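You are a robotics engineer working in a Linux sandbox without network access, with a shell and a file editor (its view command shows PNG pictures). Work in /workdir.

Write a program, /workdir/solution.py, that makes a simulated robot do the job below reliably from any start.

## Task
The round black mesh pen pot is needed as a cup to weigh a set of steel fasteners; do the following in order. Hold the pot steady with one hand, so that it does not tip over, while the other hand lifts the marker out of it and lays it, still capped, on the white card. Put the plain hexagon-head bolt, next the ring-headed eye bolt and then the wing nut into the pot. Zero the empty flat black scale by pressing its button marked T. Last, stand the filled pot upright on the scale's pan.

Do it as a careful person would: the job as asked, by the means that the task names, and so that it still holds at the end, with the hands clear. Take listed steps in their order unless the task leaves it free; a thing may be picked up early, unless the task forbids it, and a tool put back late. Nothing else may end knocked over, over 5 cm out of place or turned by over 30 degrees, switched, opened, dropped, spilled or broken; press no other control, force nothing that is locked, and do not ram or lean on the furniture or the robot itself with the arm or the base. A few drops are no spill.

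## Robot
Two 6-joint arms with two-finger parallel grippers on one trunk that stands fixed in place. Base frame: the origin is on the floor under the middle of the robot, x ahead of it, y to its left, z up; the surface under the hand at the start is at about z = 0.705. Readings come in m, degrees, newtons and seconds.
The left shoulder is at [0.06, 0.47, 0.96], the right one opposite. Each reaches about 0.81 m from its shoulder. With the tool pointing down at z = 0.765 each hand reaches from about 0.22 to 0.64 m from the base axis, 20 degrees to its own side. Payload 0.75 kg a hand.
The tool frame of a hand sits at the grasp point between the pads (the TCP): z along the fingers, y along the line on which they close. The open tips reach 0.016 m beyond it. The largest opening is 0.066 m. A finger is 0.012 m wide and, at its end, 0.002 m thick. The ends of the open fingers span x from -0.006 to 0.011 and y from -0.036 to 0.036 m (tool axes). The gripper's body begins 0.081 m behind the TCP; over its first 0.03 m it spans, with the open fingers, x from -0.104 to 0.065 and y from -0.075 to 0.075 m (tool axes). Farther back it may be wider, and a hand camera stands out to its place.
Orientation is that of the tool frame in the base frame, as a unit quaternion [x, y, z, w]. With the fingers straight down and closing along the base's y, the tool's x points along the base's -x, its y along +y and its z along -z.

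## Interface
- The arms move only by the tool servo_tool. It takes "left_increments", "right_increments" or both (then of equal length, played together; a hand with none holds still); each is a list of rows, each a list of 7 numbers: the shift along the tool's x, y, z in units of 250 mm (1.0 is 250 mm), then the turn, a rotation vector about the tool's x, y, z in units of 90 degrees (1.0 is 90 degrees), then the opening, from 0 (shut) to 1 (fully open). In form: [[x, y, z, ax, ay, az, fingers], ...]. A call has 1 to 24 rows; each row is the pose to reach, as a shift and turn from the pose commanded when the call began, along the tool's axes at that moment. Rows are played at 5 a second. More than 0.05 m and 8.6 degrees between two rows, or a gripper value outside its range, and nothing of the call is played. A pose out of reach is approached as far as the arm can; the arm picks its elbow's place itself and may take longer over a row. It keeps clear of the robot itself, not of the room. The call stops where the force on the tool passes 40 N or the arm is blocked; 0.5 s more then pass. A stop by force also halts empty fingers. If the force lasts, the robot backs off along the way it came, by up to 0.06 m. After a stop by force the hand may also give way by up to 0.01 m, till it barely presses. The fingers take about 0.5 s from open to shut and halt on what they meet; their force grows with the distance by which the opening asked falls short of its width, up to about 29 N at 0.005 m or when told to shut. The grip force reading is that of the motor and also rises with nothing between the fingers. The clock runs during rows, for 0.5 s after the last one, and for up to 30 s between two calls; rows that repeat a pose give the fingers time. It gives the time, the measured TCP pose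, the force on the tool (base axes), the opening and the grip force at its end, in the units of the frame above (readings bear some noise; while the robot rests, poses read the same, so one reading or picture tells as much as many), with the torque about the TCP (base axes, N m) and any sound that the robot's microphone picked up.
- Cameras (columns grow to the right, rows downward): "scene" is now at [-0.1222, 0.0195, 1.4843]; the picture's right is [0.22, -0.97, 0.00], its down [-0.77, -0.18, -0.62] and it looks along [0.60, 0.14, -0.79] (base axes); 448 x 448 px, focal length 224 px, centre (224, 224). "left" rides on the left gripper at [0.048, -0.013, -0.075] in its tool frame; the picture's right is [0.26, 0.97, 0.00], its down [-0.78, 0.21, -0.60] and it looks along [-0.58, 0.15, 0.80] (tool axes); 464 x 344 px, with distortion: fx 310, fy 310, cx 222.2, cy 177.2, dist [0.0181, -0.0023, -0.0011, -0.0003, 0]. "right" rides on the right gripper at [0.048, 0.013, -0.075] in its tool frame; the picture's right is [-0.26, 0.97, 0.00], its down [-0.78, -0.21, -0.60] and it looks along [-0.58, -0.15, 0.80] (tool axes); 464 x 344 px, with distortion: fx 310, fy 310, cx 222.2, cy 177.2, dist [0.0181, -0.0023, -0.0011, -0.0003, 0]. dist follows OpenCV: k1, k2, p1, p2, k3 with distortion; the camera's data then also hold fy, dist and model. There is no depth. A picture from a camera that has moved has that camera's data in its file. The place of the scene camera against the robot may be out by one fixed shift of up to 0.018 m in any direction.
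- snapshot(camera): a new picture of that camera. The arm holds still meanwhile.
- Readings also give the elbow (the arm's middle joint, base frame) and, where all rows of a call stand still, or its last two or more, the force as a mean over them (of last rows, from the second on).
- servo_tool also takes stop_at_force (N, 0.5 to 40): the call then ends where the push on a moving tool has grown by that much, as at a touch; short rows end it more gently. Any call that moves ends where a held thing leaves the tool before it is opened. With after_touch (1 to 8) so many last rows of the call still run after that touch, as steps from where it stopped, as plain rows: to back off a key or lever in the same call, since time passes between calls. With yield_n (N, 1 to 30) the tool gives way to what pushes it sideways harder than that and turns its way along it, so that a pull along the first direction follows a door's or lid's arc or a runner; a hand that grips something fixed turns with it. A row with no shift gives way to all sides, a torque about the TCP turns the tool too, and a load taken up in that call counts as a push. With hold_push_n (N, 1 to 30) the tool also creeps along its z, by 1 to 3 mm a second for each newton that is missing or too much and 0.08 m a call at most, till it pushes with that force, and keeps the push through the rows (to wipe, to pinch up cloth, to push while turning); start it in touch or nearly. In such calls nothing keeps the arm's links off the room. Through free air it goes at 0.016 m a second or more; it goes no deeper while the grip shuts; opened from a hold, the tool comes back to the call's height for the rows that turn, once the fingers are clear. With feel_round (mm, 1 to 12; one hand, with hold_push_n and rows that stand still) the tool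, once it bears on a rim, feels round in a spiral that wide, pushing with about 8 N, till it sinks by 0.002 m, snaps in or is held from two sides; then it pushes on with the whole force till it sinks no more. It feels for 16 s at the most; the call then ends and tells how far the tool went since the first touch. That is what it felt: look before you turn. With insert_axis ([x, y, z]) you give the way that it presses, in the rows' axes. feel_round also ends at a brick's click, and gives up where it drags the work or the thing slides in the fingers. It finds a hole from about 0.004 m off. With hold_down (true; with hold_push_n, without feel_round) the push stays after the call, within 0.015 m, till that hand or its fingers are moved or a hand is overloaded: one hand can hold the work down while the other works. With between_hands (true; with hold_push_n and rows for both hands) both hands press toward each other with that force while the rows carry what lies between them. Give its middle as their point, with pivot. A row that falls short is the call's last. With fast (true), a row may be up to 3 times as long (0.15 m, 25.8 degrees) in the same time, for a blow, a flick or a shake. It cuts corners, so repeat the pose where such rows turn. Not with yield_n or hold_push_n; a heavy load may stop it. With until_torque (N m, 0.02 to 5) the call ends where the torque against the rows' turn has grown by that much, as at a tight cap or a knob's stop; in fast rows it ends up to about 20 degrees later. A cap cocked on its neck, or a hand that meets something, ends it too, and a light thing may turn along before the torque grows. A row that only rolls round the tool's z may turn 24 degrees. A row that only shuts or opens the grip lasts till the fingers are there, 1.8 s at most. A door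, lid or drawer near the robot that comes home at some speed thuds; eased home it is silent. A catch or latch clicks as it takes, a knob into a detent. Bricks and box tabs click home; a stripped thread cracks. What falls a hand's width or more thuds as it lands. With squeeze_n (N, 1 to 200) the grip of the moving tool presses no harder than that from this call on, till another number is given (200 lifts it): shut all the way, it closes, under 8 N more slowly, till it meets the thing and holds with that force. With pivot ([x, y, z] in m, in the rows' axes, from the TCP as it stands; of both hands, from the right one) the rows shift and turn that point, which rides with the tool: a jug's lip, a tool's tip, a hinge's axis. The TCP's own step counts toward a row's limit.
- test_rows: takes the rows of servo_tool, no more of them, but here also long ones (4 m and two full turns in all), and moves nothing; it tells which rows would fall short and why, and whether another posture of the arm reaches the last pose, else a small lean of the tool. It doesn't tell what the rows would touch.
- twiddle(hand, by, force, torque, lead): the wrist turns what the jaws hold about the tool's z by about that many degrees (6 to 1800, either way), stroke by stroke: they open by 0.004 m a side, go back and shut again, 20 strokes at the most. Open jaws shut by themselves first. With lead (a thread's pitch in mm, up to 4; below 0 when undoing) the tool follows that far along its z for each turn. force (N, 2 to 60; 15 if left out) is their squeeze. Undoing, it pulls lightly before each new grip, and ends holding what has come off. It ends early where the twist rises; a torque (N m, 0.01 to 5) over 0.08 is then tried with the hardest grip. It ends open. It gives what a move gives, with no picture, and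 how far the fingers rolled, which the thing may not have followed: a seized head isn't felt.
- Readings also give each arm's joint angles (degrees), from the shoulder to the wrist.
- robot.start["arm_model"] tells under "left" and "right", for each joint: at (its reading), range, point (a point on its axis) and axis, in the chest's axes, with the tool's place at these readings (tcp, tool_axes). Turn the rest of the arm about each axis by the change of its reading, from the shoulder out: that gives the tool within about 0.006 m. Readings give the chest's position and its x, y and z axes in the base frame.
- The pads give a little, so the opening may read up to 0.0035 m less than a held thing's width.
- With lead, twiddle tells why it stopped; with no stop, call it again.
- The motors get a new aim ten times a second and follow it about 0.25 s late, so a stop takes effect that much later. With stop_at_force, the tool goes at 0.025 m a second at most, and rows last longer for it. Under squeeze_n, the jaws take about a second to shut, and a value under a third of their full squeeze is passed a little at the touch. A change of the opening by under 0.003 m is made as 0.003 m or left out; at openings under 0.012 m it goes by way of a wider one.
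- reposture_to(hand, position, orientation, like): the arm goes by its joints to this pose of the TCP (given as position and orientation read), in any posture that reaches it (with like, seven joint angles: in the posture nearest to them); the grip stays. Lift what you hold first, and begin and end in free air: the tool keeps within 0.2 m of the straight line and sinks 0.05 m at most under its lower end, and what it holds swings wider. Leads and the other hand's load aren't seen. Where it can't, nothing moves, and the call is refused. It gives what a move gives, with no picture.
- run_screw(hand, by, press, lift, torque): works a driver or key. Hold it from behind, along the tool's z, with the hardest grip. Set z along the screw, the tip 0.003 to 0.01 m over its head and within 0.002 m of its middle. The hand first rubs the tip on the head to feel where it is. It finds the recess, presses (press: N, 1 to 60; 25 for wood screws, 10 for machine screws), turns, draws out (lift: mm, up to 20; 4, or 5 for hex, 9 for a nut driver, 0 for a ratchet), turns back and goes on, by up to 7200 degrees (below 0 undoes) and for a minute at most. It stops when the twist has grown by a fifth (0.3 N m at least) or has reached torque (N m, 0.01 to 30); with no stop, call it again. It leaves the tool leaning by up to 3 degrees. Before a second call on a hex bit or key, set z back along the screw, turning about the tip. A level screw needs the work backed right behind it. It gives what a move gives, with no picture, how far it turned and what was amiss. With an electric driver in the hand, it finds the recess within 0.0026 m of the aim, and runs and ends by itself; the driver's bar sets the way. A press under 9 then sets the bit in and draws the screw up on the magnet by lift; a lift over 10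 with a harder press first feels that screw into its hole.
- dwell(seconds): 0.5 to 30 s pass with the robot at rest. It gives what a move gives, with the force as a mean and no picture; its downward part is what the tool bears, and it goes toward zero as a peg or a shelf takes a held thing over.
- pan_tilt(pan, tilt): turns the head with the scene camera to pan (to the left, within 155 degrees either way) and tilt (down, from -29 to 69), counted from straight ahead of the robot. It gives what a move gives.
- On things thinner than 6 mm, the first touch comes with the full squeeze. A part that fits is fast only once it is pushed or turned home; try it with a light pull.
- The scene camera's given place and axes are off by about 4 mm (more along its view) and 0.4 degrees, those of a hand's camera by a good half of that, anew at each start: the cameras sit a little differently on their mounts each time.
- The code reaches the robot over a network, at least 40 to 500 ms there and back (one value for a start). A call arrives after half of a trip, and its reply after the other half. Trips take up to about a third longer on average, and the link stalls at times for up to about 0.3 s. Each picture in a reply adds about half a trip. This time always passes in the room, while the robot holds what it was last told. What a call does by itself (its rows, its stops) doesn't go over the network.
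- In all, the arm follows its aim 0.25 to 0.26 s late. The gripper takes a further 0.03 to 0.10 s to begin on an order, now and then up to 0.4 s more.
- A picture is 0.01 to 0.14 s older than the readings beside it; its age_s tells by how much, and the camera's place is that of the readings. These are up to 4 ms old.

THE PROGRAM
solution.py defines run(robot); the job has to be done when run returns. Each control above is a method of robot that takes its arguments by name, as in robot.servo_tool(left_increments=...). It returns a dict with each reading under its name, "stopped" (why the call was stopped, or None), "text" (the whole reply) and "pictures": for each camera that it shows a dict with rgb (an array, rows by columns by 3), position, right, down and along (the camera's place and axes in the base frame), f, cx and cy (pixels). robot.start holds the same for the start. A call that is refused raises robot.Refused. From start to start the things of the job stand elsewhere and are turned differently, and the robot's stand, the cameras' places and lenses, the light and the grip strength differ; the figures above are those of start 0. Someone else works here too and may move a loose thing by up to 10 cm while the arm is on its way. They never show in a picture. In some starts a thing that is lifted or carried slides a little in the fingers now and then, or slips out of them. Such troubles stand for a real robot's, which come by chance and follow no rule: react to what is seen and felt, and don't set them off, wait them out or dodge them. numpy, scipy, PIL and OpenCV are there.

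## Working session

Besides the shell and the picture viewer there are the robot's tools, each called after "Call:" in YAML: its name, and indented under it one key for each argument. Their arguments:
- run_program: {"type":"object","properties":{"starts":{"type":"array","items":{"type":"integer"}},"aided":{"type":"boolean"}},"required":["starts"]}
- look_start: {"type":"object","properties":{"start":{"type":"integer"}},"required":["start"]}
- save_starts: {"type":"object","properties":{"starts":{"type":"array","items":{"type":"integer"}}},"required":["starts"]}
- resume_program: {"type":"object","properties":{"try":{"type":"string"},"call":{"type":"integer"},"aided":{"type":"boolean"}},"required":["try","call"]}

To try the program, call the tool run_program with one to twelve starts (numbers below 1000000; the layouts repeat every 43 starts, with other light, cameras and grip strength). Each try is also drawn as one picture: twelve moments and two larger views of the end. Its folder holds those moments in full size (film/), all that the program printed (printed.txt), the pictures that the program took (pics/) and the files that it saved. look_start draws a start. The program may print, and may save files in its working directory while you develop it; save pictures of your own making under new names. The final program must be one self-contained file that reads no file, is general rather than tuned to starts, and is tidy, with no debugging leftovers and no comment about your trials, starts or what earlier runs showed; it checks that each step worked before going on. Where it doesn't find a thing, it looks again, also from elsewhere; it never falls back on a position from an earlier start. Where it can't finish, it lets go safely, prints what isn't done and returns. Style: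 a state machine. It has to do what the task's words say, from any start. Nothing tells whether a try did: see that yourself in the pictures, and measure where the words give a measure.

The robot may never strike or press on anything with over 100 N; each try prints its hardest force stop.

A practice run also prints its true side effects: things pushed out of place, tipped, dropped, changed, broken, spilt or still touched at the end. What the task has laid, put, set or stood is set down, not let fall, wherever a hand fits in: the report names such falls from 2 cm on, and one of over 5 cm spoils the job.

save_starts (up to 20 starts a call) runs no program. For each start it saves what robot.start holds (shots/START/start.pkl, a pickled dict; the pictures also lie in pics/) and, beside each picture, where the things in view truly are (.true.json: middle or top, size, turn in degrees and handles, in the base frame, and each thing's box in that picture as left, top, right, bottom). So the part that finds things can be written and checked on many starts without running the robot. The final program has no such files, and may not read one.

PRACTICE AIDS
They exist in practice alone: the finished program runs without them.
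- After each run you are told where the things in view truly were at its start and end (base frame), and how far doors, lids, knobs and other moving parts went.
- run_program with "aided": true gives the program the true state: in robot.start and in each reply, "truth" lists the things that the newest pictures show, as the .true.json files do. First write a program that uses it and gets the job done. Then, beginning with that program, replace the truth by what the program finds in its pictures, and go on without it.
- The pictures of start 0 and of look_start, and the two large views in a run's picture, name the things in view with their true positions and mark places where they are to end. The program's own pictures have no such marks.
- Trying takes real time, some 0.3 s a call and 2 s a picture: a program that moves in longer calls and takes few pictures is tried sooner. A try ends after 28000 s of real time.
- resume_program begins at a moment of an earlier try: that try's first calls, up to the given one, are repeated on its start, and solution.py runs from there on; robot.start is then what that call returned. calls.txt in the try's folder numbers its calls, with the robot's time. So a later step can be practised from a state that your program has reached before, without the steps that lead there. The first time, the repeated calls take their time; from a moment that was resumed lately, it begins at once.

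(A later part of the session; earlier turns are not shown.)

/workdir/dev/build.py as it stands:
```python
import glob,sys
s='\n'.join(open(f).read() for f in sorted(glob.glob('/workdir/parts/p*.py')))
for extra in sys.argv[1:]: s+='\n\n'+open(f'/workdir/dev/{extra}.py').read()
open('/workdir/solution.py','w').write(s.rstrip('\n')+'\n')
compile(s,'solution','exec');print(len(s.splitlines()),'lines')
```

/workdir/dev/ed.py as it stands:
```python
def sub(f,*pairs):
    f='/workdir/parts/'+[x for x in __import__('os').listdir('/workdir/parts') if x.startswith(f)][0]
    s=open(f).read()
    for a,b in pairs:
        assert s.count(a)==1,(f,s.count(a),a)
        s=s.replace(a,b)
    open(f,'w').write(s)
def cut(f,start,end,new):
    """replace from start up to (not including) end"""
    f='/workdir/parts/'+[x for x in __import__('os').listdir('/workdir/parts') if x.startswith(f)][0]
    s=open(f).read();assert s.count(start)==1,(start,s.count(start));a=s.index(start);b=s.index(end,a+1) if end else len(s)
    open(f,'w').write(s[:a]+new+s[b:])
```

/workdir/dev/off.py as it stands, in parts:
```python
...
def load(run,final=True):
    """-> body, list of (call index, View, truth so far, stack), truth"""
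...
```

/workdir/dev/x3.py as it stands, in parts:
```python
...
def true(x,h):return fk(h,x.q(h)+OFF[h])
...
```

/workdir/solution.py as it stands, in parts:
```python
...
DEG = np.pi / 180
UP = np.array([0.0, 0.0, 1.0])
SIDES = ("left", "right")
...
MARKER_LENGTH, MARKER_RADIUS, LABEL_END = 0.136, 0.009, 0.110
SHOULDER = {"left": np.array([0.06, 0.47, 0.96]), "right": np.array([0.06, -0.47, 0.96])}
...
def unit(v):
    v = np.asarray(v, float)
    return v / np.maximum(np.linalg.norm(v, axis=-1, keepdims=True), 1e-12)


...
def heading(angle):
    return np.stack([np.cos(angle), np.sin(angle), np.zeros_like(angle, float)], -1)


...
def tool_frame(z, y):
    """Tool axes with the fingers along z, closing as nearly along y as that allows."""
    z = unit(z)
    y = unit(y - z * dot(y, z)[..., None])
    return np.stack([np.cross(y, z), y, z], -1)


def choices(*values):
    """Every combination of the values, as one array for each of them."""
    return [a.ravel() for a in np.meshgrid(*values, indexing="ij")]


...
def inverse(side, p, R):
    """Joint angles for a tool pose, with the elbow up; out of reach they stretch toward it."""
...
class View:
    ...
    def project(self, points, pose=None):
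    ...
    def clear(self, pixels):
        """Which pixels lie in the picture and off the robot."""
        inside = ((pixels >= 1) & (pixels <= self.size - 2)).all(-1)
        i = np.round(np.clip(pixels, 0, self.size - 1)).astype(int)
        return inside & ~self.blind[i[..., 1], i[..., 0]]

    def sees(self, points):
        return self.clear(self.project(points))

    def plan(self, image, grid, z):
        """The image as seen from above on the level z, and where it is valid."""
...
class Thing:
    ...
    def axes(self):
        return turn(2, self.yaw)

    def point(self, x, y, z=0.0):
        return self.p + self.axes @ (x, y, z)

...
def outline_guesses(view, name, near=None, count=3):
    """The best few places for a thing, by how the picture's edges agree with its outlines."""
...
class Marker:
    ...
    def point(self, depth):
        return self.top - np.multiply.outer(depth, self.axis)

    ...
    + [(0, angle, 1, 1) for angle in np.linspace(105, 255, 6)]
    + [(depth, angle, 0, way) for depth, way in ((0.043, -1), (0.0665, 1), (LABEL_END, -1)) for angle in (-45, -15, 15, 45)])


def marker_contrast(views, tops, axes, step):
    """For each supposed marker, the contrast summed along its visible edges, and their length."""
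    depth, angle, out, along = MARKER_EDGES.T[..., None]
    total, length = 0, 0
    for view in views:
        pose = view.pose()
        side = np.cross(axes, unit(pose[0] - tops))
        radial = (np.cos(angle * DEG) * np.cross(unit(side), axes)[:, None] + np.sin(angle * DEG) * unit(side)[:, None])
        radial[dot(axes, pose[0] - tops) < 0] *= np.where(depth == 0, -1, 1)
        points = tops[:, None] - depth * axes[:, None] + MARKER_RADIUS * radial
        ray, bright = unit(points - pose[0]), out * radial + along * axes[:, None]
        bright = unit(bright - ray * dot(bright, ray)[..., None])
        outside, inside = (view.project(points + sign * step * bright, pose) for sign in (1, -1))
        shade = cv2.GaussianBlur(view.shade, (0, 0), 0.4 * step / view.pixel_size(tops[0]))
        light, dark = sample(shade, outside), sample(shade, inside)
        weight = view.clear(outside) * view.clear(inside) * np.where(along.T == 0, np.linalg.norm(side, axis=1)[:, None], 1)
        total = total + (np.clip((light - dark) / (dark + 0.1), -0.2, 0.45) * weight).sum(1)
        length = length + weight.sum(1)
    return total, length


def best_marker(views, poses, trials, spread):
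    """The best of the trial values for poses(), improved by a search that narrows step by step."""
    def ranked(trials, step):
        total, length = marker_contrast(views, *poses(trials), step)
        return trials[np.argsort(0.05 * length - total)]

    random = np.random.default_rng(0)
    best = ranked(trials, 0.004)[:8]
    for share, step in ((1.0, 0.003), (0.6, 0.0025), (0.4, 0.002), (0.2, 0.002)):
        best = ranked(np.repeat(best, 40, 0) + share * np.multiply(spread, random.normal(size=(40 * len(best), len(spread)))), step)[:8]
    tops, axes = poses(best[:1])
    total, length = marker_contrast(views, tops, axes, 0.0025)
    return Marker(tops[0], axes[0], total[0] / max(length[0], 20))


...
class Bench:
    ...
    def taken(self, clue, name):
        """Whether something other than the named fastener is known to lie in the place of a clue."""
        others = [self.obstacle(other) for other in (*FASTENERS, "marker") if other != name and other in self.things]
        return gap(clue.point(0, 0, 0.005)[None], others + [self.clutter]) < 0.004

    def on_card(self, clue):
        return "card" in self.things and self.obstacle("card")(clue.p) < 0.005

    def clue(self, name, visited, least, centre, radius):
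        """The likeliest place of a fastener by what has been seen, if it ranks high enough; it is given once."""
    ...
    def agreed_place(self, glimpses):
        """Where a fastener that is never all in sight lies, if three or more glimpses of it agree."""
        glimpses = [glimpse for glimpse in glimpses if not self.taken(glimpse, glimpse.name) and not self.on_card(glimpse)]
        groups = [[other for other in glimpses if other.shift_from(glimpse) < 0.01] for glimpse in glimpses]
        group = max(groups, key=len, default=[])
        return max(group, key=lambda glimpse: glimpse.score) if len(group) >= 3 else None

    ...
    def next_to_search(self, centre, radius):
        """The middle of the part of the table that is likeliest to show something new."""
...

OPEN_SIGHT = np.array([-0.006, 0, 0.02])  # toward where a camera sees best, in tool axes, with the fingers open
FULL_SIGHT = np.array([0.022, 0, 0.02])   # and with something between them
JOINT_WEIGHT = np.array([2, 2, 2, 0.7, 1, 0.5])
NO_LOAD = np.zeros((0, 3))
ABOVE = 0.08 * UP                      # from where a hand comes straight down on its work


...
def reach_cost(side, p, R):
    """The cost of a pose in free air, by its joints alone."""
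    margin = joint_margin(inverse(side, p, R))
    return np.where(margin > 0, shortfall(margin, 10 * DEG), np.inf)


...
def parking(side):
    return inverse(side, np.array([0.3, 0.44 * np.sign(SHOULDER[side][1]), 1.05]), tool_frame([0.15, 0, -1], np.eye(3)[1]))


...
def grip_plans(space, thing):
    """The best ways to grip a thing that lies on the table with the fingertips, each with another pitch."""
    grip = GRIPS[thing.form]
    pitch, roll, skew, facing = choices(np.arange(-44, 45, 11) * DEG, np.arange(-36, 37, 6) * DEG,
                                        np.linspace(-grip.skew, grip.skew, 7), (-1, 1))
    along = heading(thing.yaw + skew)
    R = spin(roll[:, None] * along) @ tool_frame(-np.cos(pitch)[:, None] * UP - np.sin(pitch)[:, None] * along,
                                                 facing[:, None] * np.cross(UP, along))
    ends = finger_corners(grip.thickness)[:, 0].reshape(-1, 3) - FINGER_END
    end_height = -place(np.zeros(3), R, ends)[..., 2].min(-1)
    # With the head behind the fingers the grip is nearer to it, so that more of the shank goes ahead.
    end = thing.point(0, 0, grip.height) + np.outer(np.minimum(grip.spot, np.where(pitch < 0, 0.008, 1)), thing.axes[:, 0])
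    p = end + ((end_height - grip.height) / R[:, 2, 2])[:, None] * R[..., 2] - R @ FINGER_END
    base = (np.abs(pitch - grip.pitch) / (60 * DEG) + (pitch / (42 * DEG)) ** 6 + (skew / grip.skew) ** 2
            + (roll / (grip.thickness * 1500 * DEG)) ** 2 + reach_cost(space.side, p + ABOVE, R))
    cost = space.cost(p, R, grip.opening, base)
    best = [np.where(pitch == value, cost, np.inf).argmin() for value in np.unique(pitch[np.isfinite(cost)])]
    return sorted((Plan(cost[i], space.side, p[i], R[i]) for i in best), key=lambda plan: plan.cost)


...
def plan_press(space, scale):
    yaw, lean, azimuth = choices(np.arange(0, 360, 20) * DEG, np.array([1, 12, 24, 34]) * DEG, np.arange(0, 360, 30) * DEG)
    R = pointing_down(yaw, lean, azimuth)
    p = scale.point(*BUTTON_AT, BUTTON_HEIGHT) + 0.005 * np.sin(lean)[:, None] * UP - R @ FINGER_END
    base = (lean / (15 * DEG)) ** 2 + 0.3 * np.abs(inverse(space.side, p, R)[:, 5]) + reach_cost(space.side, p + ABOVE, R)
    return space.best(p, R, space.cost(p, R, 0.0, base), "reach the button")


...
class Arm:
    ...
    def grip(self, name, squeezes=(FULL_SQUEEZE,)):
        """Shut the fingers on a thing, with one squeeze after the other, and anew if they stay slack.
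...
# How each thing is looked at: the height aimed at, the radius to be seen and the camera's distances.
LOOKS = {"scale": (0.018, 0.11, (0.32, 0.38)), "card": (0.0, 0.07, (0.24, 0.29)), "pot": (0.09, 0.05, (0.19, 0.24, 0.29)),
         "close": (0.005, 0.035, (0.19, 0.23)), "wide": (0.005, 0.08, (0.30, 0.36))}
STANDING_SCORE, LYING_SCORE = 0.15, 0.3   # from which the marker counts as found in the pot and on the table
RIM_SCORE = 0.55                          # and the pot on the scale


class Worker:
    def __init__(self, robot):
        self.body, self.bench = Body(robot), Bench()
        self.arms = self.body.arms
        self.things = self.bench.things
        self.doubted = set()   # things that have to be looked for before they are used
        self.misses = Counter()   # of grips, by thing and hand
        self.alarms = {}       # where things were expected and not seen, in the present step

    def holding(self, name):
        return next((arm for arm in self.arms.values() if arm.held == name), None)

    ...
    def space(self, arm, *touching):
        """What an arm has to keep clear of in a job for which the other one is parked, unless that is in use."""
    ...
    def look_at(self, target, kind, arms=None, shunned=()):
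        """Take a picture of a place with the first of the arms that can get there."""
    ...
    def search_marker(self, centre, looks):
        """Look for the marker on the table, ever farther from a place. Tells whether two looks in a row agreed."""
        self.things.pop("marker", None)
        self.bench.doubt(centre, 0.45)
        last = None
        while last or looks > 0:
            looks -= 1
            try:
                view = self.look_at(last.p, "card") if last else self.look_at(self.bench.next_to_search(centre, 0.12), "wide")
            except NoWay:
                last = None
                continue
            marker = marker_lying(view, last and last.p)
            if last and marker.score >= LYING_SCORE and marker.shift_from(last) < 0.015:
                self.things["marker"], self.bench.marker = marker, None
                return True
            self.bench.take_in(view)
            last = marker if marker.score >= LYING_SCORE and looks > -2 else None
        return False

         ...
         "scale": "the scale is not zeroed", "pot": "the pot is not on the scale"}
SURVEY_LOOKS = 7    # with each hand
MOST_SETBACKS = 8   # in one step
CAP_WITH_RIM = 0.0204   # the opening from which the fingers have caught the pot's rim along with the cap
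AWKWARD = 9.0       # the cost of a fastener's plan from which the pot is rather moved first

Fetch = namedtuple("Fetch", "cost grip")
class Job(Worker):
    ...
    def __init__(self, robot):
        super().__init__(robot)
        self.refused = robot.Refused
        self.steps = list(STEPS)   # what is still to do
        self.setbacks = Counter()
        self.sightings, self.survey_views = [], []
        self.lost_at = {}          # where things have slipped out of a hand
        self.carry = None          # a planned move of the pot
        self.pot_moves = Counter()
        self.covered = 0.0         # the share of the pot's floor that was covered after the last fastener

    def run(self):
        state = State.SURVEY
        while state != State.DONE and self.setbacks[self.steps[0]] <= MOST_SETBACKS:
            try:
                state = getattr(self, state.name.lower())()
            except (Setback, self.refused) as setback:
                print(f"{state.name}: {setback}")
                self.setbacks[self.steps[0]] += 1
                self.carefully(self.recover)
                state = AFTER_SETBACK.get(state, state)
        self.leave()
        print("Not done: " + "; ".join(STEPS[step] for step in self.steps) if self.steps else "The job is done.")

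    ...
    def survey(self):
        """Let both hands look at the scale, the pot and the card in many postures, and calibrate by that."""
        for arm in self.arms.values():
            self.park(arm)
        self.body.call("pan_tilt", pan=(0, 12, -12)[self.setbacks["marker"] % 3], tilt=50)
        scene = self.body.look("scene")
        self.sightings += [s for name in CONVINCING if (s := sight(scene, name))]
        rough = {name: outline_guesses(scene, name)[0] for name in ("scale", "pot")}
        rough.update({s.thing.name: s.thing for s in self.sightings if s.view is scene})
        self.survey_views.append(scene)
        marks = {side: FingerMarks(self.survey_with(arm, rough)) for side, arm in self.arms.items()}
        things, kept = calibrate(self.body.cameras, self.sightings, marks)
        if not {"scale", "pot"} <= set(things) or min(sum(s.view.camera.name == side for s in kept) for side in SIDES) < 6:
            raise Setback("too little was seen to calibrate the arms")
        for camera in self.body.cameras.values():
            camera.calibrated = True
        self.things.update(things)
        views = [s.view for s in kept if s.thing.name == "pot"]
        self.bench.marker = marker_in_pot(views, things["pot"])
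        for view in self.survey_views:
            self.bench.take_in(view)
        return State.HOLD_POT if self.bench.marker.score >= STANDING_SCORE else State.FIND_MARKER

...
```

```bash
cd /workdir/dev; cat > e1.py <<'EOF'
from ed import *
sub('p2',('''    def sees(self, points):
        return self.clear(self.project(points))

''',''))
sub('p4b',('''    + [(depth, angle, 0, way) for depth, way in ((0.043, -1), (0.0665, 1), (LABEL_END, -1)) for angle in (-45, -15, 15, 45)])
''','''    + [(depth, angle, 0, way) for depth, way in ((0.043, -1), (0.0665, 1), (LABEL_END, -1))
       for angle in (-45, -15, 15, 45)])
'''),
('''        radial = (np.cos(angle * DEG) * np.cross(unit(side), axes)[:, None] + np.sin(angle * DEG) * unit(side)[:, None])
''','''        radial = np.cos(angle * DEG) * np.cross(unit(side), axes)[:, None] + np.sin(angle * DEG) * unit(side)[:, None]
'''),
('''        weight = view.clear(outside) * view.clear(inside) * np.where(along.T == 0, np.linalg.norm(side, axis=1)[:, None], 1)
''','''        foreshortening = np.where(along.T == 0, np.linalg.norm(side, axis=1)[:, None], 1)
        weight = view.clear(outside) * view.clear(inside) * foreshortening
'''),
('''        best = ranked(np.repeat(best, 40, 0) + share * np.multiply(spread, random.normal(size=(40 * len(best), len(spread)))), step)[:8]
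''','''        trials = np.repeat(best, 40, 0)
        best = ranked(trials + share * np.multiply(spread, random.normal(size=trials.shape)), step)[:8]
'''))
sub('p5a',('''        glimpses = [glimpse for glimpse in glimpses if not self.taken(glimpse, glimpse.name) and not self.on_card(glimpse)]
''','''        glimpses = [clue for clue in glimpses if not self.taken(clue, clue.name) and not self.on_card(clue)]
'''))
sub('p5b',('''    return inverse(side, np.array([0.3, 0.44 * np.sign(SHOULDER[side][1]), 1.05]), tool_frame([0.15, 0, -1], np.eye(3)[1]))
''','''    p = np.array([0.3, 0.44 * np.sign(SHOULDER[side][1]), 1.05])
    return inverse(side, p, tool_frame([0.15, 0, -1], np.eye(3)[1]))
'''),
('''    end = thing.point(0, 0, grip.height) + np.outer(np.minimum(grip.spot, np.where(pitch < 0, 0.008, 1)), thing.axes[:, 0])
''','''    spot = np.where(pitch < 0, min(grip.spot, 0.008), grip.spot)
    end = thing.point(0, 0, grip.height) + np.outer(spot, heading(thing.yaw))
'''),
('''    yaw, lean, azimuth = choices(np.arange(0, 360, 20) * DEG, np.array([1, 12, 24, 34]) * DEG, np.arange(0, 360, 30) * DEG)
''','''    """The pose in which the shut fingertips rest on the scale's button."""
    yaw, lean, azimuth = choices(np.arange(0, 360, 20) * DEG, np.array([1, 12, 24, 34]) * DEG,
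                                 np.arange(0, 360, 30) * DEG)
'''),
('''    base = (lean / (15 * DEG)) ** 2 + 0.3 * np.abs(inverse(space.side, p, R)[:, 5]) + reach_cost(space.side, p + ABOVE, R)
''','''    base = ((lean / (15 * DEG)) ** 2 + 0.3 * np.abs(inverse(space.side, p, R)[:, 5])
            + reach_cost(space.side, p + ABOVE, R))
'''),
('''OPEN_SIGHT = np.array([-0.006, 0, 0.02])  # toward where a camera sees best, in tool axes, with the fingers open
FULL_SIGHT = np.array([0.022, 0, 0.02])   # and with something between them
JOINT_WEIGHT = np.array([2, 2, 2, 0.7, 1, 0.5])
NO_LOAD = np.zeros((0, 3))
ABOVE = 0.08 * UP                      # from where a hand comes straight down on its work
''','''OPEN_SIGHT = np.array([-0.006, 0, 0.02])   # toward where a camera sees best, in tool axes, with the fingers open
FULL_SIGHT = np.array([0.022, 0, 0.02])    # and with something between them
JOINT_WEIGHT = np.array([2, 2, 2, 0.7, 1, 0.5])
NO_LOAD = np.zeros((0, 3))
ABOVE = 0.08 * UP   # from where a hand comes straight down on its work
'''))
sub('p7',('''LOOKS = {"scale": (0.018, 0.11, (0.32, 0.38)), "card": (0.0, 0.07, (0.24, 0.29)), "pot": (0.09, 0.05, (0.19, 0.24, 0.29)),
         "close": (0.005, 0.035, (0.19, 0.23)), "wide": (0.005, 0.08, (0.30, 0.36))}
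''','''LOOKS = {"scale": (0.018, 0.11, (0.32, 0.38)),
         "card": (0.0, 0.07, (0.24, 0.29)),
         "pot": (0.09, 0.05, (0.19, 0.24, 0.29)),
         "close": (0.005, 0.035, (0.19, 0.23)),
         "wide": (0.005, 0.08, (0.30, 0.36))}
'''),
('''            try:
                view = self.look_at(last.p, "card") if last else self.look_at(self.bench.next_to_search(centre, 0.12), "wide")
''','''            target, kind = (last.p, "card") if last else (self.bench.next_to_search(centre, 0.12), "wide")
            try:
                view = self.look_at(target, kind)
'''),
('''class Worker:
''','''class Worker:
    """The skills that the job's states are made of."""

'''),
('''        self.doubted = set()   # things that have to be looked for before they are used
        self.misses = Counter()   # of grips, by thing and hand
        self.alarms = {}       # where things were expected and not seen, in the present step
''','''        self.doubted = set()      # things that have to be looked for before they are used
        self.misses = Counter()   # of grips, by thing and hand
        self.alarms = {}          # where things were expected and not seen, in the present step
'''))
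sub('p8',('''        if not {"scale", "pot"} <= set(things) or min(sum(s.view.camera.name == side for s in kept) for side in SIDES) < 6:
''','''        counts = Counter(s.view.camera.name for s in kept)
        if not {"scale", "pot"} <= set(things) or min(counts[side] for side in SIDES) < 6:
'''),
('''        self.refused = robot.Refused
''','''        # A fit on a picture that shows nothing usable fails with one of the last two.
        self.troubles = (Setback, robot.Refused, ValueError, LookupError)
'''),
('''            except (Setback, self.refused) as setback:
                print(f"{state.name}: {setback}")
''','''            except self.troubles as trouble:
                print(f"{state.name}: {trouble}")
'''),
('''                except (Setback, self.refused) as setback:
                    print(setback)
''','''                except self.troubles as trouble:
                    print(trouble)
'''),
('''SURVEY_LOOKS = 7    # with each hand
MOST_SETBACKS = 8   # in one step
CAP_WITH_RIM = 0.0204   # the opening from which the fingers have caught the pot's rim along with the cap
AWKWARD = 9.0       # the cost of a fastener's plan from which the pot is rather moved first
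''','''SURVEY_LOOKS = 7        # with each hand
MOST_SETBACKS = 8       # in one step
CAP_WITH_RIM = 0.0204   # the opening from which the fingers have caught the pot's rim along with the cap
AWKWARD = 9.0           # the cost of a fastener's plan from which the pot is rather moved first
'''))
import glob
for f in glob.glob('/workdir/parts/p*.py'):
    s=open(f).read().strip('\n')+'\n';open(f,'w').write(s)
s=open('build.py').read().replace("s='\\n'.join(","s='\\n\\n'.join(");open('build.py','w').write(s)
EOF
python3 e1.py; python3 build.py; python3 lint.py; grep -n "truth\|pickle\|open(\|TODO\|debug\|start [0-9]\|trial" ../solution.py | cut -c1-160; python3 - <<'EOF'
import glob,json,collections
z=collections.Counter()
for f in glob.glob('/workdir/shots/*/pics/000_scene.true.json'):
    for t in json.load(open(f))['things']:
        if t['name'] in('test card','parts scale'):z[t['name'],t['centre'][2]]+=1
print(z)
EOF
```

```text
2359 lines
859:def best_marker(views, poses, trials, spread):
860:    """The best of the trial values for poses(), improved by a search that narrows step by step."""
861:    def ranked(trials, step):
862:        total, length = marker_contrast(views, *poses(trials), step)
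863:        return trials[np.argsort(0.05 * length - total)]
866:    best = ranked(trials, 0.004)[:8]
868:        trials = np.repeat(best, 40, 0)
869:        best = ranked(trials + share * np.multiply(spread, random.normal(size=trials.shape)), step)[:8]
884:    trials = np.stack(choices(span, span, np.arange(0, 360, 6) * DEG, [0.025]), -1)
885:    return best_marker(views, poses, trials, (0.004, 0.004, 4 * DEG, 0.0015))
894:    trials = [(*guess.point(along, 0)[:2], guess.yaw + half) for guess in outline_guesses(view, "marker", near, 4)
896:    marker = best_marker([view], poses, np.array(trials), (0.003, 0.003, 2 * DEG))
Counter({('test card', 0.706): 43, ('parts scale', 0.714): 43})
```

```bash
cd /workdir/dev; sed -i 's/trial values/guessed values/; s/\btrials\b/guesses/g' ../parts/p4b_marker.py; python3 - <<'EOF'
from ed import *
sub('p4b',('''    guesses = [(*guess.point(along, 0)[:2], guess.yaw + half) for guess in outline_guesses(view, "marker", near, 4)
              for half''','''    guesses = [(*guess.point(along, 0)[:2], guess.yaw + half) for guess in outline_guesses(view, "marker", near, 4)
               for half'''))
EOF
python3 build.py; python3 lint.py; cp ../solution.py /workdir/dev/clean_v1.py; sed -n 857,900p ../solution.py
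```

```text
2359 lines


def best_marker(views, poses, guesses, spread):
    """The best of the guessed values for poses(), improved by a search that narrows step by step."""
    def ranked(guesses, step):
        total, length = marker_contrast(views, *poses(guesses), step)
        return guesses[np.argsort(0.05 * length - total)]

    random = np.random.default_rng(0)
    best = ranked(guesses, 0.004)[:8]
    for share, step in ((1.0, 0.003), (0.6, 0.0025), (0.4, 0.002), (0.2, 0.002)):
        guesses = np.repeat(best, 40, 0)
        best = ranked(guesses + share * np.multiply(spread, random.normal(size=guesses.shape)), step)[:8]
    tops, axes = poses(best[:1])
    total, length = marker_contrast(views, tops, axes, 0.0025)
    return Marker(tops[0], axes[0], total[0] / max(length[0], 20))


def marker_in_pot(views, pot):
    """The marker as it stands on the pot's floor and leans on its rim."""
    def poses(x):
        foot = np.c_[x[:, :2], np.full(len(x), POT_FLOOR + 0.004)]
        foot[:, :2] *= np.minimum(1, 0.029 / np.maximum(np.linalg.norm(x[:, :2], axis=1), 1e-6))[:, None]
        axis = unit(np.clip(x[:, 3:], 0.022, 0.029) * heading(x[:, 2]) + POT_HEIGHT * UP - foot)
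        return pot.p + foot + MARKER_LENGTH * axis, axis

    span = np.linspace(-0.024, 0.024, 7)
    guesses = np.stack(choices(span, span, np.arange(0, 360, 6) * DEG, [0.025]), -1)
    return best_marker(views, poses, guesses, (0.004, 0.004, 4 * DEG, 0.0015))


def marker_lying(view, near=None):
    """The marker as it lies on the table or the card."""
    def poses(x):
        axis = heading(x[:, 2])
        return np.c_[x[:, :2], np.full(len(x), TABLE + 0.01)] + MARKER_LENGTH / 2 * axis, axis

    guesses = [(*guess.point(along, 0)[:2], guess.yaw + half) for guess in outline_guesses(view, "marker", near, 4)
               for half in (0, np.pi) for along in np.arange(-0.03, 0.031, 0.003)]
    marker = best_marker([view], poses, np.array(guesses), (0.003, 0.003, 2 * DEG))
    # Its two dark stretches are of one length, but the cap is the darker.
    lines = marker.point(np.add.outer((0.005, 0.072), np.arange(8) / 220))
    lanes = lines[..., None, :] + np.outer(np.linspace(-0.006, 0.006, 5), np.cross(marker.axis, UP))
    cap, label = np.median(sample(view.shade, view.project(lanes)).min(-1), 1)
```

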